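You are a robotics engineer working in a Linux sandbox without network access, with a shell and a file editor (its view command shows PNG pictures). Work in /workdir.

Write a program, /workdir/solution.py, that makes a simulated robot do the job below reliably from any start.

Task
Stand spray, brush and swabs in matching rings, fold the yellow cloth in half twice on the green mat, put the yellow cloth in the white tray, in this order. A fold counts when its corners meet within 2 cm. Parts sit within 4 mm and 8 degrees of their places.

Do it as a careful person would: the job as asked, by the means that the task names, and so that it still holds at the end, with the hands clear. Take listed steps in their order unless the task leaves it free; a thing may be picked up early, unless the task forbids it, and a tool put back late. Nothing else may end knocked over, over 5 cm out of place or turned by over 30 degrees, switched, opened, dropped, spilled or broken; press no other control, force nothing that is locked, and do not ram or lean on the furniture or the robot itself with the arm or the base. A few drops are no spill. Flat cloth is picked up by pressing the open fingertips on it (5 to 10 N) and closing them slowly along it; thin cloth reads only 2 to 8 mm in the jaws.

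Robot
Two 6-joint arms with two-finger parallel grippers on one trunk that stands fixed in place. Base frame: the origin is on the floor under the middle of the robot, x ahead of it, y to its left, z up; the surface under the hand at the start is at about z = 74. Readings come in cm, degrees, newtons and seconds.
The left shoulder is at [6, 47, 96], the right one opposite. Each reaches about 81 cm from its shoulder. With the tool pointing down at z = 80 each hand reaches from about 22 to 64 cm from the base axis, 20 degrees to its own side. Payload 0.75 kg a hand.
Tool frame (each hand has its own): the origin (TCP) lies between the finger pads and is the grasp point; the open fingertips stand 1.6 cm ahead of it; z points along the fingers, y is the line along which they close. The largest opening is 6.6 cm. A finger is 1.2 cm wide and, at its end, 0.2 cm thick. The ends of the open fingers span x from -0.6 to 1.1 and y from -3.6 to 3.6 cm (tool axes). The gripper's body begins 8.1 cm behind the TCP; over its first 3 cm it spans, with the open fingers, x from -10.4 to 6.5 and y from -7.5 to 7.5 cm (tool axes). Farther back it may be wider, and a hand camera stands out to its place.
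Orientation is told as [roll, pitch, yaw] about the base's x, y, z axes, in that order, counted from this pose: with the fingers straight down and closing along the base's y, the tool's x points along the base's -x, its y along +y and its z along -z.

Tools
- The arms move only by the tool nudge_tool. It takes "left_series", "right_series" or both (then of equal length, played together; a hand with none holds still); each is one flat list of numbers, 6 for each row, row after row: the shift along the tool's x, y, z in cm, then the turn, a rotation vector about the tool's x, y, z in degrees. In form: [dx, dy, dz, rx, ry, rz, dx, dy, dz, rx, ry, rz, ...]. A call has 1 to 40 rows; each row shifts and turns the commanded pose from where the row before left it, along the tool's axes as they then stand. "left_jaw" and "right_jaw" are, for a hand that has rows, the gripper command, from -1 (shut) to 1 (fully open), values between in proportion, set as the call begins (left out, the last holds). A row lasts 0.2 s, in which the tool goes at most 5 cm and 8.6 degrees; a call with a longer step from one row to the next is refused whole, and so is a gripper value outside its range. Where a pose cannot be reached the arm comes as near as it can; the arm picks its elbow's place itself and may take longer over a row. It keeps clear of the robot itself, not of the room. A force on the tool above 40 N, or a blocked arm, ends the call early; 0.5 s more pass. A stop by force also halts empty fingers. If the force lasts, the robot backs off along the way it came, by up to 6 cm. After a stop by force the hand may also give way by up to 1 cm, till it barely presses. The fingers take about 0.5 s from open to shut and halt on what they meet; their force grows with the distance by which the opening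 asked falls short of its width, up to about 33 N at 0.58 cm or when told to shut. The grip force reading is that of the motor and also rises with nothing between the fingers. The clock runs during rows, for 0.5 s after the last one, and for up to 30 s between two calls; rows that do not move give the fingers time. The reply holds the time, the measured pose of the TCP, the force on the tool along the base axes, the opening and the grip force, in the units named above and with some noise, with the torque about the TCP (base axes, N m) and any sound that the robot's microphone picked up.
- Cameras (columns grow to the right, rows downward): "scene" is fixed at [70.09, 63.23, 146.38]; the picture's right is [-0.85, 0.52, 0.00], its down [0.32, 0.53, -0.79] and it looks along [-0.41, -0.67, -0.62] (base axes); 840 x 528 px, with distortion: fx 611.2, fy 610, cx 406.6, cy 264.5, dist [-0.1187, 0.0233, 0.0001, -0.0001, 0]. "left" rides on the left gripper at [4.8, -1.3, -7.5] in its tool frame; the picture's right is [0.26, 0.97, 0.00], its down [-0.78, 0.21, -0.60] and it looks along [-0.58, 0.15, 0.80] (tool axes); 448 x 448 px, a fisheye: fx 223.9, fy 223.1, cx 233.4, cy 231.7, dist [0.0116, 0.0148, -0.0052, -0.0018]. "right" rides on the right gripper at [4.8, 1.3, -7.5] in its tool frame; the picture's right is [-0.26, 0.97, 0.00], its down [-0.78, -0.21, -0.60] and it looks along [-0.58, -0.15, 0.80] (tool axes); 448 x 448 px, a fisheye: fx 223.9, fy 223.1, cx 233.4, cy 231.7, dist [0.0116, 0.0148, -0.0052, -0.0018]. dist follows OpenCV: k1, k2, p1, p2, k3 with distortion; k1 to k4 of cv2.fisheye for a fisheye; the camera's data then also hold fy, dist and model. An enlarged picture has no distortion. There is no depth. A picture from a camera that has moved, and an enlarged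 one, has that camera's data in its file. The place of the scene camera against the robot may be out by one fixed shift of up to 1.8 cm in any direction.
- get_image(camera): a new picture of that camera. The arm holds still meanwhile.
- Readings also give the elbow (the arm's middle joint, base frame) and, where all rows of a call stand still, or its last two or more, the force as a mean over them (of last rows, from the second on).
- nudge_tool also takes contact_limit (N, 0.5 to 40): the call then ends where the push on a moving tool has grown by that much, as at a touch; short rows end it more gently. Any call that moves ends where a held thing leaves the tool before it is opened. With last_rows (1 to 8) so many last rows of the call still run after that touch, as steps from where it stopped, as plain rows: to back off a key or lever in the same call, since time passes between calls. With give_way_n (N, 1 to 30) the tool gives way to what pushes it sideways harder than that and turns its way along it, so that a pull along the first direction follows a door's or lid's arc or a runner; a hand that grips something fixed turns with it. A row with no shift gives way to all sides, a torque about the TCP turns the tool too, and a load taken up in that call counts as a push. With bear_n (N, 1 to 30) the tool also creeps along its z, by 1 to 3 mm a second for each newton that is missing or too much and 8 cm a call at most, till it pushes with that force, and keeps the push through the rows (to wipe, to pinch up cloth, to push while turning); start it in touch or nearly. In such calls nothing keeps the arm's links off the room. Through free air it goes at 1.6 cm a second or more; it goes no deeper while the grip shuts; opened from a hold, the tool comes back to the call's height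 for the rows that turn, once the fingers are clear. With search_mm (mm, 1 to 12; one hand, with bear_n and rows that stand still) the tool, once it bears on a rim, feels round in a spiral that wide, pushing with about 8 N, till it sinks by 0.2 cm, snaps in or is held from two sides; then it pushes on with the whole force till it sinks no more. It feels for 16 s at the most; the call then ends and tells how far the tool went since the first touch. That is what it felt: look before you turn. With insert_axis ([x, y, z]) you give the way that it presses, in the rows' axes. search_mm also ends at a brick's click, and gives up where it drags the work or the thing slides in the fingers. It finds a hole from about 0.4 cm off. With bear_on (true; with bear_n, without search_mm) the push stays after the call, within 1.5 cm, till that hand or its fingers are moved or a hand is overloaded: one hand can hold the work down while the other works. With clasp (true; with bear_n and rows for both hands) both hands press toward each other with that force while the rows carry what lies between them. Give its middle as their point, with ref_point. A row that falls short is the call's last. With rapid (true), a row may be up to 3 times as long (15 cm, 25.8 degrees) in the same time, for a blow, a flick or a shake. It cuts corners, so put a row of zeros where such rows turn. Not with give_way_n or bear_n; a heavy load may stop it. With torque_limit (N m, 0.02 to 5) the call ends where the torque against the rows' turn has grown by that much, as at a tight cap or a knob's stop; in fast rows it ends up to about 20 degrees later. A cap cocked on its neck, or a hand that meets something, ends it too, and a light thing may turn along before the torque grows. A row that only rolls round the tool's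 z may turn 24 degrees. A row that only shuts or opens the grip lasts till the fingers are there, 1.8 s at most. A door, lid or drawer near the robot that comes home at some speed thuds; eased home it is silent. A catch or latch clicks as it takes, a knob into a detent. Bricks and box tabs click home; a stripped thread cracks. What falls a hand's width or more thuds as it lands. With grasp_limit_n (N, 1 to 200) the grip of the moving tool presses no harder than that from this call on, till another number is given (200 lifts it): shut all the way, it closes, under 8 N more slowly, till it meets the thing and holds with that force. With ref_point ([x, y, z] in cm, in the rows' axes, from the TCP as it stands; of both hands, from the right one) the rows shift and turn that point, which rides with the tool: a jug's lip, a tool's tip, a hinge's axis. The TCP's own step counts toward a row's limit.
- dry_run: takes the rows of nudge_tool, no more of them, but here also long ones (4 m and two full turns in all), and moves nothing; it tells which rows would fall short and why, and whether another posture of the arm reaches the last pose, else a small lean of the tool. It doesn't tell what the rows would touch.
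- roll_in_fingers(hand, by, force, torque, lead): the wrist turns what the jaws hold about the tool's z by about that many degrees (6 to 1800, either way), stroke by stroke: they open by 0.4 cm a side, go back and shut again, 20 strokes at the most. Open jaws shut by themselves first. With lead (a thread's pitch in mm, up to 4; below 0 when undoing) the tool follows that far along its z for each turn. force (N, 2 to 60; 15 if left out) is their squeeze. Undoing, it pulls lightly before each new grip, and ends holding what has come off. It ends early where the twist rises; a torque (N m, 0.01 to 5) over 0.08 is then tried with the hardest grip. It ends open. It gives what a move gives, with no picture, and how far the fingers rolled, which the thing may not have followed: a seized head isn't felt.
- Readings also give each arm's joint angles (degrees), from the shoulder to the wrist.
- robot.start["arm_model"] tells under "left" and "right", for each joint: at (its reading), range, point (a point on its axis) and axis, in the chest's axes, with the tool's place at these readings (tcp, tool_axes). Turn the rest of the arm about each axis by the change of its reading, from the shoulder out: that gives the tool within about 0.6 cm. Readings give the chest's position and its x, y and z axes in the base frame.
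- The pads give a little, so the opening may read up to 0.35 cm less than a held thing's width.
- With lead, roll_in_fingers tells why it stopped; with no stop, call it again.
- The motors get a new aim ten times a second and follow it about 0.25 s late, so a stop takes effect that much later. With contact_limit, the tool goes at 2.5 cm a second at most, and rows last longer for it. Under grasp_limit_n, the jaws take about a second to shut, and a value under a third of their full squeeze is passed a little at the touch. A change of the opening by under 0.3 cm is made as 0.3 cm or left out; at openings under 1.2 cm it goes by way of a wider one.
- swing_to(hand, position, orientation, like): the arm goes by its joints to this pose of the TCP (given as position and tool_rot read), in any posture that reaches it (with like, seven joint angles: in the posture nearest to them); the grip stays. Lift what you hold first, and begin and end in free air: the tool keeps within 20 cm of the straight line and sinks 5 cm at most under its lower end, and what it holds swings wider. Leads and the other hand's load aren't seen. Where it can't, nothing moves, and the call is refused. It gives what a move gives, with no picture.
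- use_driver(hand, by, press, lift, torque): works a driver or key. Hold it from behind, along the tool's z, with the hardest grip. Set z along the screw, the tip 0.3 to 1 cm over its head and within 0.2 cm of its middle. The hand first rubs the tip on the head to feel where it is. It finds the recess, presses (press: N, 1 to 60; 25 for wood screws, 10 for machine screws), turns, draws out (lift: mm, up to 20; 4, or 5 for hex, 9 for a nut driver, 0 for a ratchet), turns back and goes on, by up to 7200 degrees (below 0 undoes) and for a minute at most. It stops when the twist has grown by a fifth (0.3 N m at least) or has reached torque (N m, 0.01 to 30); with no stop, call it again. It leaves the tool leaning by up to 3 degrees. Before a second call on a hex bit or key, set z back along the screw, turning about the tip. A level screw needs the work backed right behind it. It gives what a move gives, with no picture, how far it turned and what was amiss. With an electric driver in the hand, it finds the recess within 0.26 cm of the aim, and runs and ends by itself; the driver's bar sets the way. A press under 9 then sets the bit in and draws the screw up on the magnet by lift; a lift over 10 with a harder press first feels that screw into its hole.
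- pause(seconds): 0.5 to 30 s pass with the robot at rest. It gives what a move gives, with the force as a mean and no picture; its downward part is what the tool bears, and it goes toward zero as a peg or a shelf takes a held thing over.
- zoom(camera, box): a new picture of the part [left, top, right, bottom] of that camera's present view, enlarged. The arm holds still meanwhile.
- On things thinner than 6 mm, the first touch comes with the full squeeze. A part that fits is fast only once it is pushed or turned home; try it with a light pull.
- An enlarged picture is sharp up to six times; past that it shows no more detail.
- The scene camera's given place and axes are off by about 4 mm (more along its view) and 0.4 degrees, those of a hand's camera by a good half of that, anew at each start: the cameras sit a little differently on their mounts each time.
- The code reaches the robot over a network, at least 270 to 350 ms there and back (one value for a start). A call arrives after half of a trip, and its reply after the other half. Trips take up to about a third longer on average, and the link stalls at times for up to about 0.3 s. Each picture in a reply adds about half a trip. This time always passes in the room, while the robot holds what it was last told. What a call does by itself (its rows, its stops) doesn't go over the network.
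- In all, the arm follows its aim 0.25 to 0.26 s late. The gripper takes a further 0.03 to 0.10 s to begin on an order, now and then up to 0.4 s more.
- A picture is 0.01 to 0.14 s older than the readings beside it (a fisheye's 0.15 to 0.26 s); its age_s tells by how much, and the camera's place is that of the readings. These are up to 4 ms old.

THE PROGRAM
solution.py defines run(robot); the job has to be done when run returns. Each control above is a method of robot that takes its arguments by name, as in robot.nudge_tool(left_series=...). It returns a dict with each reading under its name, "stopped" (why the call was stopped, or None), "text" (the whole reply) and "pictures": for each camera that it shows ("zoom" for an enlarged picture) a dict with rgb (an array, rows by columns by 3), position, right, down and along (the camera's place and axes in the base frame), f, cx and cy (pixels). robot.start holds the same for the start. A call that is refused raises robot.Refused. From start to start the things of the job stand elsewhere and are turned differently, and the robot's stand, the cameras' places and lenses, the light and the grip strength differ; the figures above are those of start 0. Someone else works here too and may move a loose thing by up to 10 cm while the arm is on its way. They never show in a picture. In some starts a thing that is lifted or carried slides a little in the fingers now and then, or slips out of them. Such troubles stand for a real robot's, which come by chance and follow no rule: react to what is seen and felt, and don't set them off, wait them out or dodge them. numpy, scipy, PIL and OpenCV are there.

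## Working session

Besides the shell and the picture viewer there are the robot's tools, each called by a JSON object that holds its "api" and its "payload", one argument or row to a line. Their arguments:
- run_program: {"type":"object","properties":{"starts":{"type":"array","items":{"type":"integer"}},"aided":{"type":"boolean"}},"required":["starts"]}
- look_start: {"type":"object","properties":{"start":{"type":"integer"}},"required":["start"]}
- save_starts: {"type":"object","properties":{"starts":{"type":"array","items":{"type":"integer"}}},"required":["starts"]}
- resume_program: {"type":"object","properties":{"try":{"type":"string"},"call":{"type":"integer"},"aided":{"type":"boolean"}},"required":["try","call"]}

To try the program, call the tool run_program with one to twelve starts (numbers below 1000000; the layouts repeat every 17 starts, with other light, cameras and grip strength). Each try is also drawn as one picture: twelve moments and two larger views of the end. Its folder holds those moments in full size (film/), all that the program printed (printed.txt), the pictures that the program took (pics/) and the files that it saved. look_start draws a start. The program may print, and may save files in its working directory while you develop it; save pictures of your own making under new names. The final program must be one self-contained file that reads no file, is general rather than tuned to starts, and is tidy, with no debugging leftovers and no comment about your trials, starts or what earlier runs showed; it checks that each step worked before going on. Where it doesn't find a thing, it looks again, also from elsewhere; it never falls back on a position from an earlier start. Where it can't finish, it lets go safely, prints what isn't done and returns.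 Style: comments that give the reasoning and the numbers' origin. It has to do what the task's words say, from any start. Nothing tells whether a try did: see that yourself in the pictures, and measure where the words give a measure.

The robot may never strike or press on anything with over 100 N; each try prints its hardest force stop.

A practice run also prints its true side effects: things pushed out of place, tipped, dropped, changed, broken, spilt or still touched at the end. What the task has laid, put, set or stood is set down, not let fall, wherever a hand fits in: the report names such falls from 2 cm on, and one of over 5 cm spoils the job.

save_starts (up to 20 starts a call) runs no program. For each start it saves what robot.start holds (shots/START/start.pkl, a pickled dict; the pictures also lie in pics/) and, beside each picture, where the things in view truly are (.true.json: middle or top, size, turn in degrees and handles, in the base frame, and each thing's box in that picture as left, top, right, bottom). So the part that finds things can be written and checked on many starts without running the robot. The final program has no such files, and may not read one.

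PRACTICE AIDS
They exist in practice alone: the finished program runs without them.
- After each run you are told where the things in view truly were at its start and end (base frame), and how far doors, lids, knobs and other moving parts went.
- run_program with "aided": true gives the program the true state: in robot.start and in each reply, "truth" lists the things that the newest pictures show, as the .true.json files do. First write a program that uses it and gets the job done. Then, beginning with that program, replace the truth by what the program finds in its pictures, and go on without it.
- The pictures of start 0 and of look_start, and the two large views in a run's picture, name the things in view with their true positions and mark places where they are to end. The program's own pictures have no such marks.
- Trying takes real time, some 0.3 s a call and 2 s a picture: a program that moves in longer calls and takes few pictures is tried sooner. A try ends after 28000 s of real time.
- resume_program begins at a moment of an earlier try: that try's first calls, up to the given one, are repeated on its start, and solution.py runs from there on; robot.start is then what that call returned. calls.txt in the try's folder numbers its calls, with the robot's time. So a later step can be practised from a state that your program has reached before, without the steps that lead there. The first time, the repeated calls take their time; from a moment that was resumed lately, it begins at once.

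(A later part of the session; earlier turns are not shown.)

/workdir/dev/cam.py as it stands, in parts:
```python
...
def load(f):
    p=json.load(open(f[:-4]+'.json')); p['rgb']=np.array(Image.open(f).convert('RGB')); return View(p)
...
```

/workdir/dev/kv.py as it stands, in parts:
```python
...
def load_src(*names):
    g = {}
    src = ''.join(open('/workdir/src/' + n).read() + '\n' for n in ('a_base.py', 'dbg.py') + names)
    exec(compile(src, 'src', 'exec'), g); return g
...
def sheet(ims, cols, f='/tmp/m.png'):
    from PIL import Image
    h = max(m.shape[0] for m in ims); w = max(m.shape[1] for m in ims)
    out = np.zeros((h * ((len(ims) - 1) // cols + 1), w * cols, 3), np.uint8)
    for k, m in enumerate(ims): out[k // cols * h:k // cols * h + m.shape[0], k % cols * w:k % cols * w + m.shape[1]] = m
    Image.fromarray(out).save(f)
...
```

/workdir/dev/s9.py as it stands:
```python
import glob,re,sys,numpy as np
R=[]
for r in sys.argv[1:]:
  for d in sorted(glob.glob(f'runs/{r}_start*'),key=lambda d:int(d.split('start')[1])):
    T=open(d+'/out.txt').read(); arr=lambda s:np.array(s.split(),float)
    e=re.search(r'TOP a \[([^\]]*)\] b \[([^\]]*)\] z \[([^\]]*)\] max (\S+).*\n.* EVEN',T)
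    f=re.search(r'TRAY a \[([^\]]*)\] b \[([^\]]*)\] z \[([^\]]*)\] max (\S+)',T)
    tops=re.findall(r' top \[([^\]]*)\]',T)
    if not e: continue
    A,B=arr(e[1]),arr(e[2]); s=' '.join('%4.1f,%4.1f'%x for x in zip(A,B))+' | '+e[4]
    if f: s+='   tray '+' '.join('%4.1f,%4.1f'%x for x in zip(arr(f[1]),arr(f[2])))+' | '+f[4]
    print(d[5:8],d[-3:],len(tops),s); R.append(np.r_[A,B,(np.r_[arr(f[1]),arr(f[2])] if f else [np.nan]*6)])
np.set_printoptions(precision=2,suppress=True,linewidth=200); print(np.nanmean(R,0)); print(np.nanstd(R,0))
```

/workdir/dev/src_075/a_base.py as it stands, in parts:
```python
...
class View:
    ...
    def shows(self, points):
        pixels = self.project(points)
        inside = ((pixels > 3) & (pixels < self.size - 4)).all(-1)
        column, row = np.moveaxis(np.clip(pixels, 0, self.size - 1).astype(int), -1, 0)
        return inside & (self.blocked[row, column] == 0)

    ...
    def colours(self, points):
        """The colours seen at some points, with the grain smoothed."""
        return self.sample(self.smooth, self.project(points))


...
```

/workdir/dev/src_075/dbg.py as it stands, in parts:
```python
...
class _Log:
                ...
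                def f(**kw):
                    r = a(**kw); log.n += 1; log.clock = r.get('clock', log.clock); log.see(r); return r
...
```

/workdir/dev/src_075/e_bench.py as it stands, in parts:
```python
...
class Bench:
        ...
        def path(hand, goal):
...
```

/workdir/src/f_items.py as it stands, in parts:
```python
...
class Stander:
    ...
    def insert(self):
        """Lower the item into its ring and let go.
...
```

{"api": "run_program", "payload": {
  "starts": [100061,100062,100063,100065,100066,100067,100069,100070,100071,100073,100075,100077],
  "aided": true
}}

```text
start 100061: the program ran to its end; ended at 232 s after 141 calls; force stops 0; side effects: none; picture: runs/077_start100061/film.png
truly, at the start (base frame, cm): screen spray middle [60.2, -24.7, 79.6], turned 162.0 degrees; dust brush middle [66.1, -20.2, 78.2], turned 82.0 degrees; swab tube middle [71.7, -24.4, 78.0], turned -24.0 degrees; yellow cloth middle [45.5, 6.0, 74.3], its own corners [[27.3, 21.2, 74.3], [30.4, -11.0, 74.3], [62.6, -8.6, 74.3], [59.5, 23.6, 74.3]], 100% lying open; green mat top [47.3, 8.0, 74.2], turned 90.0 degrees; white tray top [39.1, -25.0, 74.4], turned 90.0 degrees; battery cell middle [46.8, -43.0, 75.5], turned -90.0 degrees; battery cell middle [42.8, -43.0, 75.5], turned 90.0 degrees; battery cell middle [50.8, -43.0, 75.5], turned -90.0 degrees; battery cell middle [38.8, -43.0, 75.5], turned 90.0 degrees; cell rest middle [44.8, -43.0, 74.5], turned -90.0 degrees; battery cell middle [54.8, -43.0, 75.5], turned 90.0 degrees; battery cell middle [34.8, -43.0, 75.5], turned -90.0 degrees; white tray middle [41.8, -25.0, 75.7], turned -90.0 degrees; lower battery shell middle [44.8, -64.0, 74.6], turned -90.0 degrees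; upper battery shell middle [56.3, -64.0, 74.7], turned -90.0 degrees
truly, at the end (base frame, cm): screen spray middle [60.2, -24.7, 79.6], turned 162.0 degrees; dust brush middle [66.1, -20.2, 78.2], turned 82.0 degrees; swab tube middle [71.7, -24.4, 78.0], turned -24.0 degrees; yellow cloth middle [38.9, -25.0, 74.9], its own corners [[47.4, -18.2, 74.5], [47.4, -17.9, 75.1], [47.0, -16.9, 74.7], [45.7, -17.7, 74.6]], 27% lying open; green mat top [47.3, 8.0, 74.2], turned 90.0 degrees; white tray top [39.1, -25.0, 74.4], turned 90.0 degrees; white tray middle [41.8, -25.0, 75.7], turned -90.0 degrees; port board middle [48.8, 58.8, 75.6], turned -90.0 degrees; battery cell middle [50.8, -43.0, 75.5], turned -90.0 degrees; battery cell middle [54.8, -43.0, 75.5], turned 90.0 degrees; battery cell middle [46.8, -43.0, 75.5], turned -90.0 degrees; battery cell middle [42.8, -43.0, 75.5], turned 90.0 degrees; cell rest middle [44.8, -43.0, 74.5], turned -90.0 degrees; loudspeaker middle [54.7, 58.8, 75.7], turned -90.0 degrees; battery cell middle [34.8, -43.0, 75.5], turned -90.0 degrees; phone battery middle [48.7, 65.4, 75.7], turned -90.0 degrees

start 100062: the program ran to its end; ended at 229 s after 135 calls; force stops 0; side effects: none; picture: runs/077_start100062/film.png
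truly, at the start (base frame, cm): screen spray middle [61.4, -45.0, 79.6], turned 40.0 degrees; dust brush middle [69.0, -16.5, 78.2], turned 88.0 degrees; swab tube middle [67.9, -31.0, 78.0], turned -88.0 degrees; yellow cloth middle [46.0, 7.0, 74.3], its own corners [[27.6, 22.0, 74.3], [31.1, -10.2, 74.3], [63.3, -7.4, 74.3], [59.8, 24.8, 74.3]], 100% lying open; green mat top [47.3, 8.0, 74.2], turned 90.0 degrees; white tray top [39.1, -25.0, 74.4], turned 90.0 degrees; minus contact middle [35.6, -83.1, 75.5], turned -90.0 degrees; bridge contact middle [42.2, -83.1, 75.5], turned -90.0 degrees; contact rest middle [44.8, -85.5, 74.5], turned -90.0 degrees; lower battery shell middle [44.8, -64.0, 74.6], turned -90.0 degrees; upper battery shell middle [56.3, -64.0, 74.7], turned -90.0 degrees; white tray middle [41.8, -25.0, 75.7], turned -90.0 degrees; battery cell middle [34.8, -43.0, 75.5], turned -90.0 degrees; battery cell middle [38.8, -43.0, 75.5], turned 90.0 degrees; battery cell middle [42.8, -43.0, 75.5], turned 90.0 degrees
truly, at the end (base frame, cm): screen spray middle [61.4, -45.0, 79.6], turned 40.0 degrees; dust brush middle [69.0, -16.5, 78.2], turned 88.0 degrees; swab tube middle [67.9, -31.0, 78.0], turned -88.0 degrees; yellow cloth middle [39.0, -24.5, 74.9], its own corners [[47.0, -17.2, 74.5], [46.9, -16.9, 74.8], [46.2, -15.5, 74.8], [46.7, -17.7, 74.7]], 27% lying open; green mat top [47.3, 8.0, 74.2], turned 90.0 degrees; white tray top [39.1, -25.0, 74.4], turned 90.0 degrees; white tray middle [41.8, -25.0, 75.7], turned -90.0 degrees; battery cell middle [50.8, -43.0, 75.5], turned -90.0 degrees; battery cell middle [54.8, -43.0, 75.5], turned 90.0 degrees; port board middle [48.8, 58.8, 75.6], turned -90.0 degrees; battery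 cell middle [46.8, -43.0, 75.5], turned -90.0 degrees; battery cell middle [42.8, -43.0, 75.5], turned 90.0 degrees; cell rest middle [44.8, -43.0, 74.5], turned -90.0 degrees; battery cell middle [38.8, -43.0, 75.5], turned 90.0 degrees; loudspeaker middle [54.7, 58.8, 75.7], turned -90.0 degrees; battery cell middle [34.8, -43.0, 75.5], turned -90.0 degrees

start 100063: the program ran to its end; ended at 4 s after 4 calls; force stops 0; side effects: none; picture: runs/077_start100063/film.png
truly, at the start (base frame, cm): screen spray middle [67.2, -24.4, 79.6], turned -13.0 degrees; dust brush middle [61.3, -25.4, 78.2], turned -84.0 degrees; swab tube middle [62.6, -31.8, 78.0], turned 173.0 degrees; yellow cloth middle [46.0, 10.0, 74.3], its own corners [[29.6, 26.9, 74.3], [29.3, -5.4, 74.3], [61.6, -6.2, 74.3], [61.8, 26.1, 74.3]], 100% lying open; green mat top [47.3, 8.0, 74.2], turned 90.0 degrees; white tray top [39.1, -25.0, 74.4], turned 90.0 degrees; white tray middle [41.8, -25.0, 75.7], turned -90.0 degrees; battery cell middle [34.8, -43.0, 75.5], turned -90.0 degrees; battery cell middle [38.8, -43.0, 75.5], turned 90.0 degrees; battery cell middle [42.8, -43.0, 75.5], turned 90.0 degrees; battery cell middle [46.8, -43.0, 75.5], turned -90.0 degrees; cell rest middle [44.8, -43.0, 74.5], turned -90.0 degrees; battery cell middle [50.8, -43.0, 75.5], turned -90.0 degrees; battery cell middle [54.8, -43.0, 75.5], turned 90.0 degrees; lower battery shell middle [44.8, -64.0, 74.6], turned -90.0 degrees
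truly, at the end (base frame, cm): screen spray middle [67.2, -24.4, 79.6], turned -13.0 degrees; dust brush middle [61.3, -25.4, 78.2], turned -84.0 degrees; swab tube middle [62.6, -31.8, 78.0], turned 173.0 degrees; yellow cloth middle [46.0, 10.0, 74.3], its own corners [[29.6, 26.9, 74.3], [29.3, -5.4, 74.3], [61.6, -6.2, 74.3], [61.8, 26.1, 74.3]], 100% lying open; green mat top [47.3, 8.0, 74.2], turned 90.0 degrees; white tray top [39.1, -25.0, 74.4], turned 90.0 degrees; white tray middle [41.8, -25.0, 75.7], turned -90.0 degrees; battery cell middle [38.8, -43.0, 75.5], turned 90.0 degrees; battery cell middle [34.8, -43.0, 75.5], turned -90.0 degrees; battery cell middle [42.8, -43.0, 75.5], turned 90.0 degrees; battery cell middle [46.8, -43.0, 75.5], turned -90.0 degrees; cell rest middle [44.8, -43.0, 74.5], turned -90.0 degrees; battery cell middle [50.8, -43.0, 75.5], turned -90.0 degrees; port board middle [48.8, 58.8, 75.6], turned -90.0 degrees; battery cell middle [54.8, -43.0, 75.5], turned 90.0 degrees

start 100065: the program ran to its end; ended at 222 s after 135 calls; force stops 0; side effects: none; picture: runs/077_start100065/film.png
truly, at the start (base frame, cm): screen spray middle [63.0, -22.0, 79.6], turned 85.0 degrees; dust brush middle [58.3, -20.8, 78.2], turned 3.0 degrees; swab tube middle [67.3, -28.1, 78.0], turned 127.0 degrees; yellow cloth middle [45.0, 7.6, 74.3], its own corners [[26.8, 22.7, 74.3], [30.0, -9.4, 74.3], [62.2, -6.9, 74.3], [58.9, 25.3, 74.3]], 100% lying open; green mat top [47.3, 8.0, 74.2], turned 90.0 degrees; white tray top [39.1, -25.0, 74.4], turned 90.0 degrees; battery cell middle [42.8, -43.0, 75.5], turned 90.0 degrees; battery cell middle [38.8, -43.0, 75.5], turned 90.0 degrees; battery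 cell middle [46.8, -43.0, 75.5], turned -90.0 degrees; white tray middle [41.8, -25.0, 75.7], turned -90.0 degrees; battery cell middle [34.8, -43.0, 75.5], turned -90.0 degrees; battery cell middle [50.8, -43.0, 75.5], turned -90.0 degrees; cell rest middle [44.8, -43.0, 74.5], turned -90.0 degrees; battery cell middle [54.8, -43.0, 75.5], turned 90.0 degrees; lower battery shell middle [44.8, -64.0, 74.6], turned -90.0 degrees
truly, at the end (base frame, cm): screen spray middle [63.0, -22.0, 79.6], turned 85.0 degrees; dust brush middle [58.3, -20.8, 78.2], turned 3.0 degrees; swab tube middle [67.3, -28.1, 78.0], turned 127.0 degrees; yellow cloth middle [38.3, -25.5, 74.9], its own corners [[45.9, -17.2, 74.5], [45.5, -17.4, 74.9], [45.1, -16.6, 74.8], [44.9, -17.8, 74.7]], 26% lying open; green mat top [47.3, 8.0, 74.2], turned 90.0 degrees; white tray top [39.1, -25.0, 74.4], turned 90.0 degrees; white tray middle [41.8, -25.0, 75.7], turned -90.0 degrees; port board middle [48.8, 58.8, 75.6], turned -90.0 degrees; battery cell middle [50.8, -43.0, 75.5], turned -90.0 degrees; battery cell middle [54.8, -43.0, 75.5], turned 90.0 degrees; battery cell middle [46.8, -43.0, 75.5], turned -90.0 degrees; battery cell middle [42.8, -43.0, 75.5], turned 90.0 degrees; cell rest middle [44.8, -43.0, 74.5], turned -90.0 degrees; battery cell middle [38.8, -43.0, 75.5], turned 90.0 degrees; loudspeaker middle [54.7, 58.8, 75.7], turned -90.0 degrees; battery cell middle [34.8, -43.0, 75.5], turned -90.0 degrees

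start 100066: the program ran to its end; ended at 221 s after 134 calls; force stops 0; side effects: none; picture: runs/077_start100066/film.png
truly, at the start (base frame, cm): screen spray middle [63.7, -40.5, 79.6], turned -136.0 degrees; dust brush middle [59.7, -25.6, 78.2], turned -145.0 degrees; swab tube middle [68.8, -22.5, 78.0], turned -136.0 degrees; yellow cloth middle [47.5, 6.2, 74.3], its own corners [[29.7, 21.9, 74.3], [32.0, -10.4, 74.3], [64.2, -8.8, 74.3], [62.0, 23.4, 74.3]], 100% lying open; green mat top [47.3, 3.0, 74.2], turned 90.0 degrees; white tray top [39.1, -30.0, 74.4], turned 90.0 degrees; white tray middle [41.8, -30.0, 75.7], turned -90.0 degrees; battery cell middle [38.8, -48.0, 75.5], turned 90.0 degrees; battery cell middle [42.8, -48.0, 75.5], turned 90.0 degrees; battery cell middle [34.8, -48.0, 75.5], turned -90.0 degrees; battery cell middle [46.8, -48.0, 75.5], turned -90.0 degrees; cell rest middle [44.8, -48.0, 74.5], turned -90.0 degrees; battery cell middle [50.8, -48.0, 75.5], turned -90.0 degrees; battery cell middle [54.8, -48.0, 75.5], turned 90.0 degrees
truly, at the end (base frame, cm): screen spray middle [63.7, -40.5, 79.6], turned -136.0 degrees; dust brush middle [59.7, -25.6, 78.2], turned -145.0 degrees; swab tube middle [68.8, -22.5, 78.0], turned -136.0 degrees; yellow cloth middle [38.6, -29.8, 74.9], its own corners [[46.7, -22.6, 74.5], [46.6, -22.3, 74.9], [46.3, -21.4, 74.8], [46.2, -22.8, 74.7]], 26% lying open; green mat top [47.3, 3.0, 74.2], turned 90.0 degrees; white tray top [39.1, -30.0, 74.4], turned 90.0 degrees; white tray middle [41.8, -30.0, 75.7], turned -90.0 degrees; port board middle [48.8, 53.8, 75.6], turned -90.0 degrees; battery cell middle [50.8, -48.0, 75.5], turned -90.0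 degrees; battery cell middle [54.8, -48.0, 75.5], turned 90.0 degrees; battery cell middle [46.8, -48.0, 75.5], turned -90.0 degrees; battery cell middle [42.8, -48.0, 75.5], turned 90.0 degrees; cell rest middle [44.8, -48.0, 74.5], turned -90.0 degrees; battery cell middle [38.8, -48.0, 75.5], turned 90.0 degrees; loudspeaker middle [54.7, 53.8, 75.7], turned -90.0 degrees; battery cell middle [34.8, -48.0, 75.5], turned -90.0 degrees

start 100067: the program ran to its end; ended at 268 s after 157 calls; force stops 0; side effects: none; picture: runs/077_start100067/film.png
truly, at the start (base frame, cm): screen spray middle [72.9, -24.1, 79.6], turned 88.0 degrees; dust brush middle [60.4, -28.3, 78.2], turned -36.0 degrees; swab tube middle [61.7, -41.7, 78.0], turned 133.0 degrees; yellow cloth middle [48.7, -3.0, 74.3], its own corners [[29.2, 10.5, 74.3], [35.2, -21.3, 74.3], [67.0, -16.0, 74.3], [61.1, 15.8, 74.3]], 100% lying open; green mat top [47.3, -2.0, 74.2], turned 90.0 degrees; white tray top [39.1, -35.0, 74.4], turned 90.0 degrees; white tray middle [41.8, -35.0, 75.7], turned -90.0 degrees; battery cell middle [34.8, -53.0, 75.5], turned -90.0 degrees; battery cell middle [38.8, -53.0, 75.5], turned 90.0 degrees; battery cell middle [42.8, -53.0, 75.5], turned 90.0 degrees; battery cell middle [46.8, -53.0, 75.5], turned -90.0 degrees; cell rest middle [44.8, -53.0, 74.5], turned -90.0 degrees; battery cell middle [50.8, -53.0, 75.5], turned -90.0 degrees; battery cell middle [54.8, -53.0, 75.5], turned 90.0 degrees
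truly, at the end (base frame, cm): screen spray middle [72.9, -24.1, 79.6], turned 88.0 degrees; dust brush middle [60.4, -28.3, 78.2], turned -36.0 degrees; swab tube middle [61.7, -41.7, 78.0], turned 133.0 degrees; yellow cloth middle [38.4, -33.8, 75.0], its own corners [[46.1, -26.0, 74.5], [45.0, -26.4, 75.1], [46.2, -25.4, 74.8], [45.5, -25.5, 74.6]], 27% lying open; green mat top [47.3, -2.0, 74.2], turned 90.0 degrees; white tray top [39.1, -35.0, 74.4], turned 90.0 degrees; white tray middle [41.8, -35.0, 75.7], turned -90.0 degrees; port board middle [48.8, 48.8, 75.6], turned -90.0 degrees; battery cell middle [50.8, -53.0, 75.5], turned -90.0 degrees; battery cell middle [54.8, -53.0, 75.5], turned 90.0 degrees; battery cell middle [46.8, -53.0, 75.5], turned -90.0 degrees; battery cell middle [42.8, -53.0, 75.5], turned 90.0 degrees; cell rest middle [44.8, -53.0, 74.5], turned -90.0 degrees; battery cell middle [38.8, -53.0, 75.5], turned 90.0 degrees; loudspeaker middle [54.7, 48.8, 75.7], turned -90.0 degrees; battery cell middle [34.8, -53.0, 75.5], turned -90.0 degrees

start 100069: the program ran to its end; ended at 227 s after 135 calls; force stops 0; side effects: none; picture: runs/077_start100069/film.png
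truly, at the start (base frame, cm): screen spray middle [67.1, -28.9, 79.6], turned -89.0 degrees; dust brush middle [61.1, -39.8, 78.2], turned 88.0 degrees; swab tube middle [60.5, -25.8, 78.0], turned -92.0 degrees; yellow cloth middle [49.2, 7.8, 74.3], its own corners [[32.6, 24.6, 74.3], [32.7, -7.7, 74.3], [65.0, -8.3, 74.3], [64.9, 24.0, 74.3]], 100% lying open; green mat top [47.3, 8.0, 74.2], turned 90.0 degrees; white tray top [39.1, -25.0, 74.4], turned 90.0 degrees; battery cell middle [34.8, -43.0, 75.5], turned -90.0 degrees; battery cell middle [38.8, -43.0, 75.5], turned 90.0 degrees; battery cell middle [42.8, -43.0, 75.5], turned 90.0 degrees; white tray middle [41.8, -25.0, 75.7], turned -90.0 degrees; battery cell middle [46.8, -43.0, 75.5], turned -90.0 degrees; cell rest middle [44.8, -43.0, 74.5], turned -90.0 degrees; battery cell middle [50.8, -43.0, 75.5], turned -90.0 degrees; battery cell middle [54.8, -43.0, 75.5], turned 90.0 degrees; lower battery shell middle [44.8, -64.0, 74.6], turned -90.0 degrees
truly, at the end (base frame, cm): screen spray middle [67.1, -28.9, 79.6], turned -89.0 degrees; dust brush middle [61.1, -39.8, 78.2], turned 88.0 degrees; swab tube middle [60.5, -25.8, 78.0], turned -92.0 degrees; yellow cloth middle [38.8, -24.7, 74.9], its own corners [[46.7, -17.2, 74.5], [46.9, -17.3, 74.8], [46.7, -16.1, 74.7], [45.3, -17.1, 74.6]], 28% lying open; green mat top [47.3, 8.0, 74.2], turned 90.0 degrees; white tray top [39.1, -25.0, 74.4], turned 90.0 degrees; white tray middle [41.8, -25.0, 75.7], turned -90.0 degrees; port board middle [48.8, 58.8, 75.6], turned -90.0 degrees; battery cell middle [50.8, -43.0, 75.5], turned -90.0 degrees; battery cell middle [54.8, -43.0, 75.5], turned 90.0 degrees; battery cell middle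 [46.8, -43.0, 75.5], turned -90.0 degrees; battery cell middle [42.8, -43.0, 75.5], turned 90.0 degrees; cell rest middle [44.8, -43.0, 74.5], turned -90.0 degrees; battery cell middle [38.8, -43.0, 75.5], turned 90.0 degrees; loudspeaker middle [54.7, 58.8, 75.7], turned -90.0 degrees; phone battery middle [48.7, 65.4, 75.7], turned -90.0 degrees

start 100070: the program ran to its end; ended at 311 s after 191 calls; force stops 0; side effects: none; picture: runs/077_start100070/film.png
truly, at the start (base frame, cm): screen spray middle [59.1, -27.2, 79.6], turned 175.0 degrees; dust brush middle [71.4, -20.6, 78.2], turned 16.0 degrees; swab tube middle [63.8, -17.4, 78.0], turned 33.0 degrees; yellow cloth middle [46.0, 5.9, 74.3], its own corners [[28.0, 21.4, 74.3], [30.7, -10.8, 74.3], [62.9, -8.9, 74.3], [60.3, 23.3, 74.3]], 100% lying open; green mat top [47.3, 8.0, 74.2], turned 90.0 degrees; white tray top [39.1, -25.0, 74.4], turned 90.0 degrees; minus contact middle [35.6, -83.1, 75.5], turned -90.0 degrees; bridge contact middle [42.2, -83.1, 75.5], turned -90.0 degrees; contact rest middle [44.8, -85.5, 74.5], turned -90.0 degrees; lower battery shell middle [44.8, -64.0, 74.6], turned -90.0 degrees; upper battery shell middle [56.3, -64.0, 74.7], turned -90.0 degrees; battery cell middle [34.8, -43.0, 75.5], turned -90.0 degrees; white tray middle [41.8, -25.0, 75.7], turned -90.0 degrees; battery cell middle [38.8, -43.0, 75.5], turned 90.0 degrees; battery cell middle [42.8, -43.0, 75.5], turned 90.0 degrees; cell rest middle [44.8, -43.0, 74.5], turned -90.0 degrees
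truly, at the end (base frame, cm): screen spray middle [59.1, -27.2, 79.6], turned 175.0 degrees; dust brush middle [71.4, -20.6, 78.2], turned 16.0 degrees; swab tube middle [63.8, -17.4, 78.0], turned 33.0 degrees; yellow cloth middle [38.7, -24.5, 74.9], its own corners [[46.7, -17.1, 74.5], [46.6, -16.8, 74.9], [45.9, -15.6, 74.8], [46.1, -17.4, 74.7]], 27% lying open; green mat top [47.3, 8.0, 74.2], turned 90.0 degrees; white tray top [39.1, -25.0, 74.4], turned 90.0 degrees; white tray middle [41.8, -25.0, 75.7], turned -90.0 degrees; port board middle [48.8, 58.8, 75.6], turned -90.0 degrees; battery cell middle [50.8, -43.0, 75.5], turned -90.0 degrees; battery cell middle [54.8, -43.0, 75.5], turned 90.0 degrees; battery cell middle [46.8, -43.0, 75.5], turned -90.0 degrees; battery cell middle [42.8, -43.0, 75.5], turned 90.0 degrees; cell rest middle [44.8, -43.0, 74.5], turned -90.0 degrees; battery cell middle [38.8, -43.0, 75.5], turned 90.0 degrees; loudspeaker middle [54.7, 58.8, 75.7], turned -90.0 degrees; battery cell middle [34.8, -43.0, 75.5], turned -90.0 degrees

start 100071: the program ran to its end; ended at 230 s after 134 calls; force stops 0; side effects: none; picture: runs/077_start100071/film.png
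truly, at the start (base frame, cm): screen spray middle [60.0, -22.8, 79.6], turned 149.0 degrees; dust brush middle [60.8, -35.2, 78.2], turned -93.0 degrees; swab tube middle [68.4, -33.7, 78.0], turned -13.0 degrees; yellow cloth middle [45.0, 10.9, 74.3], its own corners [[26.7, 25.9, 74.3], [30.1, -6.2, 74.3], [62.2, -3.5, 74.3], [58.8, 28.6, 74.3]], 100% lying open; green mat top [47.3, 8.0, 74.2], turned 90.0 degrees; white tray top [39.1, -25.0, 74.4], turned 90.0 degrees; white tray middle [41.8, -25.0, 75.7], turned -90.0 degrees; battery cell middle [34.8, -43.0, 75.5], turned -90.0 degrees; battery cell middle [38.8, -43.0, 75.5], turned 90.0 degrees; battery cell middle [42.8, -43.0, 75.5], turned 90.0 degrees; battery cell middle [46.8, -43.0, 75.5], turned -90.0 degrees; cell rest middle [44.8, -43.0, 74.5], turned -90.0 degrees; battery cell middle [50.8, -43.0, 75.5], turned -90.0 degrees; battery cell middle [54.8, -43.0, 75.5], turned 90.0 degrees
truly, at the end (base frame, cm): screen spray middle [60.0, -22.8, 79.6], turned 149.0 degrees; dust brush middle [60.8, -35.2, 78.2], turned -93.0 degrees; swab tube middle [68.4, -33.7, 78.0], turned -13.0 degrees; yellow cloth middle [38.9, -25.0, 74.9], its own corners [[47.2, -17.9, 74.5], [47.2, -17.7, 74.9], [46.7, -16.7, 74.8], [46.1, -17.8, 74.7]], 27% lying open; green mat top [47.3, 8.0, 74.2], turned 90.0 degrees; white tray top [39.1, -25.0, 74.4], turned 90.0 degrees; white tray middle [41.8, -25.0, 75.7], turned -90.0 degrees; port board middle [48.8, 58.8, 75.6], turned -90.0 degrees; battery cell middle [50.8, -43.0, 75.5], turned -90.0 degrees; battery cell middle [54.8, -43.0, 75.5], turned 90.0 degrees; battery cell middle [46.8, -43.0, 75.5], turned -90.0 degrees; battery cell middle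 [42.8, -43.0, 75.5], turned 90.0 degrees; cell rest middle [44.8, -43.0, 74.5], turned -90.0 degrees; battery cell middle [38.8, -43.0, 75.5], turned 90.0 degrees; loudspeaker middle [54.7, 58.8, 75.7], turned -90.0 degrees; battery cell middle [34.8, -43.0, 75.5], turned -90.0 degrees

start 100073: the program ran to its end; ended at 255 s after 157 calls; force stops 0; side effects: none; picture: runs/077_start100073/film.png
truly, at the start (base frame, cm): screen spray middle [59.4, -21.9, 79.6], turned -11.0 degrees; dust brush middle [61.1, -36.8, 78.2], turned 155.0 degrees; swab tube middle [58.9, -27.8, 78.0], turned -26.0 degrees; yellow cloth middle [45.3, 7.2, 74.3], its own corners [[26.5, 21.6, 74.3], [31.0, -10.4, 74.3], [63.0, -6.6, 74.3], [58.5, 25.4, 74.3]], 100% lying open; green mat top [47.3, 8.0, 74.2], turned 90.0 degrees; white tray top [39.1, -25.0, 74.4], turned 90.0 degrees; white tray middle [41.8, -25.0, 75.7], turned -90.0 degrees; battery cell middle [34.8, -43.0, 75.5], turned -90.0 degrees; battery cell middle [38.8, -43.0, 75.5], turned 90.0 degrees; battery cell middle [42.8, -43.0, 75.5], turned 90.0 degrees; battery cell middle [46.8, -43.0, 75.5], turned -90.0 degrees; cell rest middle [44.8, -43.0, 74.5], turned -90.0 degrees; battery cell middle [50.8, -43.0, 75.5], turned -90.0 degrees; battery cell middle [54.8, -43.0, 75.5], turned 90.0 degrees
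truly, at the end (base frame, cm): screen spray middle [59.4, -21.9, 79.6], turned -11.0 degrees; dust brush middle [61.1, -36.8, 78.2], turned 155.0 degrees; swab tube middle [58.9, -27.8, 78.0], turned -26.0 degrees; yellow cloth middle [39.2, -23.9, 74.9], its own corners [[47.3, -16.1, 74.5], [46.4, -16.5, 74.9], [46.9, -15.2, 74.7], [45.0, -15.5, 74.6]], 28% lying open; green mat top [47.3, 8.0, 74.2], turned 90.0 degrees; white tray top [39.2, -24.9, 74.4], turned 90.0 degrees; white tray middle [41.9, -25.0, 75.7], turned -90.0 degrees; port board middle [48.8, 58.8, 75.6], turned -90.0 degrees; battery cell middle [50.8, -43.0, 75.5], turned -90.0 degrees; battery cell middle [54.8, -43.0, 75.5], turned 90.0 degrees; battery cell middle [46.8, -43.0, 75.5], turned -90.0 degrees; battery cell middle [42.8, -43.0, 75.5], turned 90.0 degrees; cell rest middle [44.8, -43.0, 74.5], turned -90.0 degrees; battery cell middle [38.8, -43.0, 75.5], turned 90.0 degrees; loudspeaker middle [54.7, 58.8, 75.7], turned -90.0 degrees; phone battery middle [48.7, 65.4, 75.7], turned -90.0 degrees

start 100075: the program ran to its end; ended at 227 s after 136 calls; force stops 0; side effects: none; picture: runs/077_start100075/film.png
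truly, at the start (base frame, cm): screen spray middle [66.5, -18.6, 79.6], turned 165.0 degrees; dust brush middle [65.7, -30.4, 78.2], turned -76.0 degrees; swab tube middle [60.9, -41.2, 78.0], turned 7.0 degrees; yellow cloth middle [45.7, 5.7, 74.3], its own corners [[27.6, 21.0, 74.3], [30.5, -11.2, 74.3], [62.7, -9.0, 74.3], [59.8, 23.2, 74.3]], 100% lying open; green mat top [47.3, 8.0, 74.2], turned 90.0 degrees; white tray top [39.1, -25.0, 74.4], turned 90.0 degrees; minus contact middle [35.6, -83.1, 75.5], turned -90.0 degrees; bridge contact middle [42.2, -83.1, 75.5], turned -90.0 degrees; contact rest middle [44.8, -85.5, 74.5], turned -90.0 degrees; lower battery shell middle [44.8, -64.0, 74.6], turned -90.0 degrees; white tray middle [41.8, -25.0, 75.7], turned -90.0 degrees; upper battery shell middle [56.3, -64.0, 74.7], turned -90.0 degrees; battery cell middle [34.8, -43.0, 75.5], turned -90.0 degrees; battery cell middle [38.8, -43.0, 75.5], turned 90.0 degrees; battery cell middle [42.8, -43.0, 75.5], turned 90.0 degrees
truly, at the end (base frame, cm): screen spray middle [66.5, -18.6, 79.6], turned 165.0 degrees; dust brush middle [65.7, -30.4, 78.2], turned -76.0 degrees; swab tube middle [60.9, -41.2, 78.0], turned 7.0 degrees; yellow cloth middle [38.2, -24.9, 74.8], its own corners [[46.3, -17.3, 74.5], [46.4, -17.3, 74.7], [46.2, -16.6, 74.7], [44.1, -16.9, 74.7]], 27% lying open; green mat top [47.3, 8.0, 74.2], turned 90.0 degrees; white tray top [39.1, -25.0, 74.4], turned 90.0 degrees; white tray middle [41.8, -25.0, 75.7], turned -90.0 degrees; port board middle [48.8, 58.8, 75.6], turned -90.0 degrees; battery cell middle [50.8, -43.0, 75.5], turned -90.0 degrees; battery cell middle [54.8, -43.0, 75.5], turned 90.0 degrees; battery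 cell middle [46.8, -43.0, 75.5], turned -90.0 degrees; battery cell middle [42.8, -43.0, 75.5], turned 90.0 degrees; cell rest middle [44.8, -43.0, 74.5], turned -90.0 degrees; battery cell middle [38.8, -43.0, 75.5], turned 90.0 degrees; loudspeaker middle [54.7, 58.8, 75.7], turned -90.0 degrees; phone battery middle [48.7, 65.4, 75.7], turned -90.0 degrees

start 100077: the program ran to its end; ended at 233 s after 134 calls; force stops 0; side effects: none; picture: runs/077_start100077/film.png
truly, at the start (base frame, cm): screen spray middle [65.6, -42.1, 79.6], turned 99.0 degrees; dust brush middle [62.4, -29.7, 78.2], turned -149.0 degrees; swab tube middle [59.4, -42.3, 78.0], turned 51.0 degrees; yellow cloth middle [46.4, 0.3, 74.3], its own corners [[29.2, 16.6, 74.3], [30.3, -15.7, 74.3], [62.6, -15.3, 74.3], [61.5, 17.0, 74.3]], 100% lying open; green mat top [47.3, -2.0, 74.2], turned 90.0 degrees; white tray top [39.1, -35.0, 74.4], turned 90.0 degrees; white tray middle [41.8, -35.0, 75.7], turned -90.0 degrees; battery cell middle [34.8, -53.0, 75.5], turned -90.0 degrees; battery cell middle [38.8, -53.0, 75.5], turned 90.0 degrees; battery cell middle [42.8, -53.0, 75.5], turned 90.0 degrees; battery cell middle [46.8, -53.0, 75.5], turned -90.0 degrees; cell rest middle [44.8, -53.0, 74.5], turned -90.0 degrees; battery cell middle [50.8, -53.0, 75.5], turned -90.0 degrees; battery cell middle [54.8, -53.0, 75.5], turned 90.0 degrees; lower battery shell middle [44.8, -74.0, 74.6], turned -90.0 degrees
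truly, at the end (base frame, cm): screen spray middle [65.6, -42.1, 79.6], turned 99.0 degrees; dust brush middle [62.4, -29.7, 78.2], turned -149.0 degrees; swab tube middle [59.4, -42.3, 78.0], turned 51.0 degrees; yellow cloth middle [39.2, -35.4, 74.9], its own corners [[47.0, -27.5, 74.5], [47.0, -27.8, 75.0], [47.0, -27.4, 74.8], [46.5, -27.7, 74.7]], 26% lying open; green mat top [47.3, -2.0, 74.2], turned 90.0 degrees; white tray top [39.1, -35.0, 74.4], turned 90.0 degrees; white tray middle [41.8, -35.0, 75.7], turned -90.0 degrees; port board middle [48.8, 48.8, 75.6], turned -90.0 degrees; battery cell middle [50.8, -53.0, 75.5], turned -90.0 degrees; battery cell middle [54.8, -53.0, 75.5], turned 90.0 degrees; battery cell middle [46.8, -53.0, 75.5], turned -90.0 degrees; battery cell middle [42.8, -53.0, 75.5], turned 90.0 degrees; cell rest middle [44.8, -53.0, 74.5], turned -90.0 degrees; battery cell middle [38.8, -53.0, 75.5], turned 90.0 degrees; loudspeaker middle [54.7, 48.8, 75.7], turned -90.0 degrees; battery cell middle [34.8, -53.0, 75.5], turned -90.0 degrees
```

```bash
cd /workdir; python3 dev/s9.py 077; cat runs/077_start100063/out.txt | cut -c1-250; for d in runs/077_start*; do echo "== ${d: -3} $(grep -E 'lips' $d/out.txt | tail -2 | sed 's/.*lips//' | tr '\n' ' ') $(grep -c DRAG1 $d/out.txt) $(grep -c STANDS $d/out.txt) $(grep SHEAR $d/out.txt | sed 's/.*4) //')"; grep -E "TOP|LOWERED|Trouble" $d/out.txt | sed 's/ c0.*//; s/^#[0-9]* t=[0-9]* //' | grep -B1 -A1 LOWERED | tr '\n' ' '; echo; done
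```

```text
077 061 6  0.5,-1.9  1.2,-1.0  0.2,-0.5 | 2.0   tray  0.5,-1.7  1.3,-0.4  0.3, 0.0 | 1.8
077 062 4 -0.4,-0.3  2.0,-0.8  0.9,-0.3 | 2.5   tray -0.5,-0.3  1.7,-0.8  0.3,-0.1 | 2.3
077 065 4 -0.2,-0.9  1.0,-1.0 -0.0,-0.7 | 1.4   tray -0.6,-1.0  0.6,-0.8 -0.2,-0.4 | 1.2
077 066 4 -0.2,-0.5  0.7,-0.5 -0.4,-0.3 | 1.1   tray -0.2,-0.5  1.2,-0.4  0.3,-0.1 | 1.4
077 067 4  0.5,-0.6  0.4, 0.1  0.1,-1.4 | 1.6   tray  0.5,-0.6  0.6, 0.1 -0.4,-1.1 | 1.6
077 069 4  0.2,-1.6  1.0,-0.4 -0.1,-0.1 | 1.6   tray  0.1,-1.4  1.1,-0.0 -0.1, 0.2 | 1.7
077 070 3 -0.0,-0.7  1.7,-0.8  0.6,-0.2 | 1.9   tray -0.3,-0.6  1.5,-0.8  0.3,-0.1 | 1.8
077 071 4  0.2,-1.2  1.1,-1.1 -0.0,-0.6 | 1.6   tray  0.1,-1.1  1.2,-0.5  0.2, 0.0 | 1.3
077 073 5  0.7,-2.1  0.9,-0.4 -0.3,-0.9 | 2.2   tray  0.6,-2.3  0.9,-0.4 -0.4,-0.9 | 2.4
077 075 4  0.7,-2.4  0.9,-0.4  0.1,-0.3 | 2.5   tray  0.4,-2.2  0.7,-0.1  0.0, 0.1 | 2.3
077 077 4 -0.0,-0.5  0.2,-0.2 -0.6,-0.2 | 0.8   tray -0.2,-0.5  0.1, 0.0 -0.3,-0.0 | 0.6
[ 0.18  1.01  0.05 -1.15 -0.59 -0.5   0.04  0.99 -0.   -1.11 -0.37 -0.22]
[0.36 0.49 0.41 0.7  0.36 0.37 0.41 0.44 0.28 0.67 0.32 0.4 ]
#4 t=3 Trouble the hands' cameras don't show the green mat
== 061  left [-0.4  0. ] [ 0.   0.3 -0.1 -0.7]  right [ 0.1 -0.2] [ 0.1  0.2 -0.8 -0.8]  1 0 [-0.  -0.2] [-0.  -0.1] [ 0.1 -0.2]
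TOP a [ 0.5  0.5 -0.3] b [-1.9 -1.  -0.6] z [2.4 2.1] max 2.7 LOWERED a [ 0.5  0.8 -0. ] b [-1.9 -1.1 -0.7] z [2.  1.9] max 2.5 TOP a [0.5 1.2 0.2] b [-1.9 -1.  -0.5] z [0.3 0.7] max 2.0 
== 062  left [-0.5  0.1] [ 0.5  0.2 -0.  -0.5]  right [-0.1 -0.4] [ 0.1  0.2 -0.7 -0.6]  1 0 [-0.  -0.3] [0. 0.] [-0.1 -0.4]
TOP a [-0.4  0.9  0.2] b [-0.2 -0.8 -0.2] z [3.2 2.4] max 3.4 LOWERED a [-0.4  0.9  0.4] b [-0.2 -0.9 -0.3] z [3.  2.2] max 3.3 TOP a [-0.4  2.   0.9] b [-0.3 -0.8 -0.3] z [0.  0.3] max 2.5 
== 063  0 0 

== 065  left [-0.4 -0.2] [ 0.   0.1 -0.7 -0.6]  right [-0.2 -0.5] [ 0.1  0.3 -0.4 -0.7]  1 0 [-0.  -0.2] [0. 0.] [-0.2 -0.5]
TOP a [-0.1  0.8 -0.2] b [-0.9 -0.7 -0.4] z [0.8 0.7] max 1.3 LOWERED a [-0.1  1.  -0. ] b [-0.9 -1.2 -0.8] z [1.2 0.9] max 2.0 TOP a [-0.2  1.  -0. ] b [-0.9 -1.  -0.7] z [0.2 0.5] max 1.4 
== 066  left [-0.5 -0. ] [ 0.3  0.2  0.  -0.4]  right [-0.1 -0.2] [ 0.1  0.2 -0.4 -0.5]  1 0 [ 0.  -0.4] [-0.1 -0.2] [-0.1 -0.2]
TOP a [-0.2  0.7 -0.4] b [-0.5 -0.5 -0.3] z [0.5 0.5] max 1.1 LOWERED a [-0.2  0.7 -0.4] b [-0.5 -0.5 -0.3] z [0.4 0.5] max 1.1 TOP a [-0.2  0.7 -0.4] b [-0.5 -0.5 -0.3] z [0.3 0.5] max 1.1 
== 067  left [ 0.4 -0.3] [-0.   0.1 -0.5 -0.5]  right [0.6 0.3] [ 0.3  0.3 -1.1 -1.9]  2 0 [0. 0.] [-0.   0.1] [0.6 0.3]
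TOP a [0.5 0.4 0.1] b [-0.6  0.1 -1.5] z [0.4 0.6] max 1.7 LOWERED a [0.5 0.4 0.1] b [-0.6  0.  -1.5] z [0.3 0.5] max 1.6 TOP a [0.5 0.4 0.1] b [-0.6  0.1 -1.4] z [0.3 0.5] max 1.6 
== 069  left [-0.4 -0.3] [ 0.1  0.1 -0.5 -0.5]  right [-0.1 -0.3] [ 0.1  0.2 -0.5 -0.5]  1 0 [-0.  -0.1] [0. 0.] [-0.1 -0.3]
TOP a [ 0.2  1.  -0. ] b [-1.7 -0.6 -0.4] z [0.9 0.7] max 1.7 LOWERED a [ 0.2  1.  -0. ] b [-1.7 -0.6 -0.4] z [0.9 0.7] max 1.7 TOP a [ 0.2  1.  -0.1] b [-1.6 -0.4 -0.1] z [0.1 0.3] max 1.6 
== 070  left [-0.  -0.3] [-0.   0.1 -0.4 -0.2]  right [0.2 0. ] [ 0.1  0.1 -0.4 -0.5]  4 1 [0. 0.] [0. 0.] [0.2 0. ]
TOP a [-0.   1.1  0.3] b [-0.6 -0.7 -0.2] z [2.1 1.5] max 2.5 LOWERED a [0.1 1.6 0.6] b [-0.7 -0.8 -0.3] z [1.2 0.8] max 2.2 TOP a [-0.   1.7  0.6] b [-0.7 -0.8 -0.2] z [0.2 0.4] max 1.9 
== 071  left [-0.4 -0.2] [ 0.1  0.1 -0.4 -0.3]  right [-0.  -0.3] [ 0.1  0.2 -0.6 -0.6]  1 0 [-0.  -0.3] [-0.1 -0.1] [-0.  -0.3]
TOP a [0.2 1.1 0.1] b [-1.1 -1.  -0.5] z [1.  0.8] max 1.8 LOWERED a [0.2 1.1 0.1] b [-1.1 -1.1 -0.7] z [1.  0.8] max 1.8 TOP a [ 0.2  1.1 -0. ] b [-1.2 -1.1 -0.6] z [0.3 0.4] max 1.6 
== 073  left [-0.2 -0.4] [ 0.1  0.4 -0.8 -1. ]  right [-0.3 -0.5] [ 0.1  0.6 -0.5 -0.9]  2 1 [-0.1 -0.2] [-0.1 -0.2] [-0.3 -0.5]
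TOP a [ 0.7  0.8 -0.4] b [-2.1 -0.4 -0.9] z [1.  0.8] max 2.2 LOWERED a [ 0.7  0.9 -0.3] b [-2.1 -0.4 -0.9] z [0.9 0.7] max 2.2 TOP a [ 0.7  0.9 -0.3] b [-2.1 -0.4 -0.9] z [0.1 0.5] max 2.2 
== 075  left [-0.4 -0.3] [-0.   0.1 -0.8 -0.7]  right [-0.1 -0.2] [ 0.1  0.1 -0.6 -0.4]  1 0 [0. 0.] [0. 0.] [-0.1 -0.2]
TOP a [0.7 0.9 0.2] b [-2.4 -0.5 -0.5] z [0.9 0.8] max 2.5 LOWERED a [0.7 0.9 0.2] b [-2.4 -0.6 -0.5] z [0.8 0.8] max 2.5 TOP a [0.7 0.9 0.1] b [-2.4 -0.4 -0.3] z [0.1 0.3] max 2.5 
== 077  left [-0.5  0.1] [ 0.4  0.2 -0.2 -0.4]  right [-0.1 -0.3] [ 0.1  0.1 -0.6 -0.8]  1 0 [-0.  -0.1] [0. 0.] [-0.1 -0.3]
TOP a [-0.   0.2 -0.5] b [-0.5 -0.2 -0.3] z [0.3 0.5] max 0.8 LOWERED a [-0.   0.2 -0.5] b [-0.5 -0.2 -0.3] z [0.3 0.5] max 0.8 TOP a [-0.   0.2 -0.6] b [-0.5 -0.2 -0.2] z [0.3 0.5] max 0.8 
```

```bash
cd /workdir/runs/077_start100063; ls pics; cat calls.txt | cut -c1-200; python3 - <<'EOF'
import sys; sys.path.insert(0,'/workdir/dev')
from kv import *
from PIL import Image
fs=sorted(glob.glob('pics/*.png'))
sheet([np.array(Image.open(f).convert('RGB')) for f in fs[-3:]],3); print(fs[-3:])
EOF
```

```text
000_left.json
000_left.png
000_right.json
000_right.png
000_scene.json
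000_scene.png
001_scene.json
001_scene.png
003_left.json
003_left.png
004_right.json
004_right.png
1 0.2 s get_image
2 2.7 s nudge_tool
3 3.2 s get_image
4 3.8 s get_image
['pics/001_scene.png', 'pics/003_left.png', 'pics/004_right.png']
```

View /tmp/m.png

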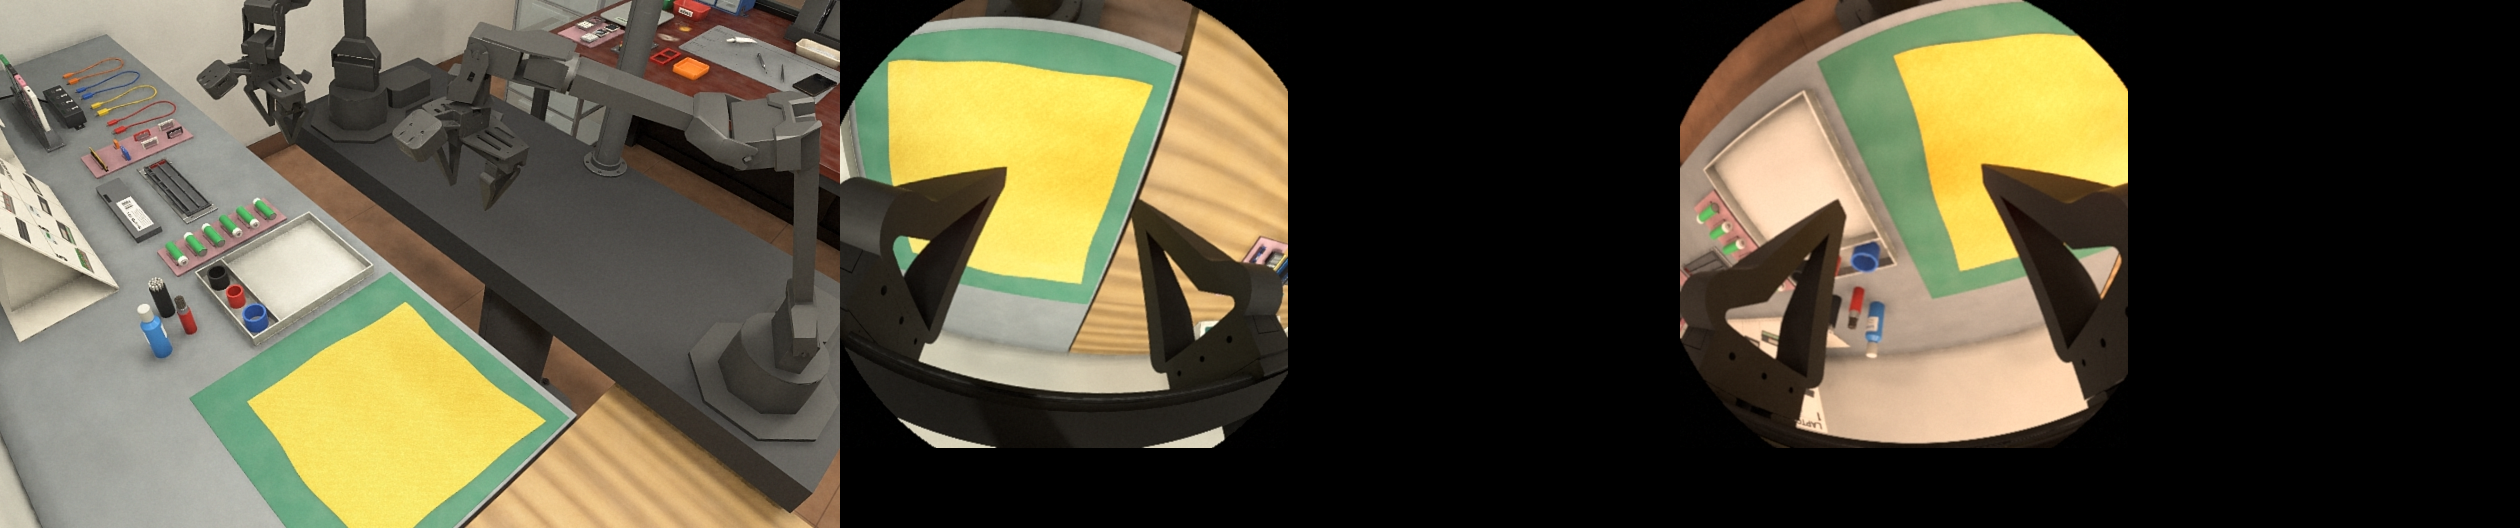

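```bash
cd /workdir; cat > dev/cast.py <<'EOF'
import sys,json; sys.path.insert(0,'/workdir/dev')
from kv import *
from PIL import Image
G=load_src('b_rig.py','c_mat.py')
def view(f):
    j=json.load(open(f[:-4]+'.json')); j=dict(j); j['rgb']=np.array(Image.open(f).convert('RGB')); return G['View'](j)
def mat_y(s): return {4:3,2:-2,5:-2,15:-2}.get(s%17,8)
if __name__=='__main__':
  seen={}; 
  for d in sorted(glob.glob('runs/0[3-7]*_start*')):
    s=int(d.split('start')[1])
    if s in seen or not os.path.exists(d+'/pics/004_right.png') or not os.path.exists(d+'/pics/003_left.png') or not os.path.exists(d+'/pics/001_scene.png'): continue
    row=[]
    for n in ('001_scene','003_left','004_right'):
        v=view(f'{d}/pics/{n}.png'); my=mat_y(s)
        pts=np.array([[x,my+y,74] for x in np.arange(70,77,1.) for y in np.arange(-15,18,1.)]); c=v.colours(pts)[v.shows(pts)]; c=c[c.sum(1)>0.6*np.percentile(c.sum(1),80)]
        m=np.array([[x,my+y,74.2] for x in np.arange(28,67,1.) for y in np.arange(-20,20,1.)]); g=v.colours(m)[v.shows(m)]; gg=g[(g[:,1]>g[:,0]*1.1)&(g.sum(1)>150)]; yy=g[(g[:,0]>g[:,2]*1.6)&(g.sum(1)>250)]
        row.append([np.median(c,0),np.median(gg,0),np.median(yy,0)])
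    seen[s]=row
  pickle.dump(seen,open('/tmp/cast.pkl','wb'))
  A=np.array(list(seen.values())); S=np.array(list(seen)); print(A.shape)
  np.set_printoptions(precision=2,suppress=True,linewidth=200)
  for k,n in enumerate(('scene','left','right')):
    for j,w in enumerate(('table','mat','cloth')):
        c=A[:,k,j]; q=[0,2,50,98,100]; print(n,w,'R/G',np.nanpercentile(c[:,0]/c[:,1],q),'B/G',np.nanpercentile(c[:,2]/c[:,1],q),'G',np.nanpercentile(c[:,1],q).round())
  print(A[S==100063][0].round())
EOF
python3 dev/cast.py 2>&1 | grep -v Warn
```

```text
(187, 3, 3, 3)
scene table R/G [0.92 0.93 0.98 1.05 1.11] B/G [0.88 0.92 0.99 1.06 1.08] G [129. 142. 174. 215. 246.]
scene mat R/G [0.59 0.61 0.65 0.71 0.74] B/G [0.7  0.75 0.8  0.86 0.88] G [118. 135. 160. 203. 227.]
scene cloth R/G [1.   1.   1.12 1.22 1.28] B/G [0.3  0.33 0.44 0.58 0.61] G [163. 189. 220. 255. 255.]
left table R/G [0.91 0.93 0.98 1.05 1.08] B/G [0.9  0.93 0.98 1.06 1.08] G [125. 132. 173. 209. 220.]
left mat R/G [0.59 0.6  0.65 0.71 0.72] B/G [0.71 0.74 0.8  0.87 0.88] G [115. 124. 159. 194. 206.]
left cloth R/G [0.99 1.   1.12 1.23 1.27] B/G [0.31 0.34 0.4  0.53 0.56] G [163. 170. 219. 254. 255.]
right table R/G [0.88 0.92 0.98 1.06 1.15] B/G [0.87 0.92 0.99 1.06 1.08] G [120. 128. 166. 209. 238.]
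right mat R/G [0.55 0.6  0.65 0.71 0.77] B/G [0.71 0.73 0.8  0.86 0.88] G [112. 118. 153. 196. 215.]
right cloth R/G [1.   1.   1.13 1.21 1.27] B/G [0.32 0.33 0.4  0.54 0.56] G [154. 167. 213. 254. 255.]
[[[179. 180. 172.]
  [112. 167. 131.]
  [247. 225. 100.]]

 [[178. 179. 168.]
  [112. 166. 126.]
  [254. 233. 101.]]

 [[201. 175. 153.]
  [124. 161. 115.]
  [254. 228.  93.]]]
```

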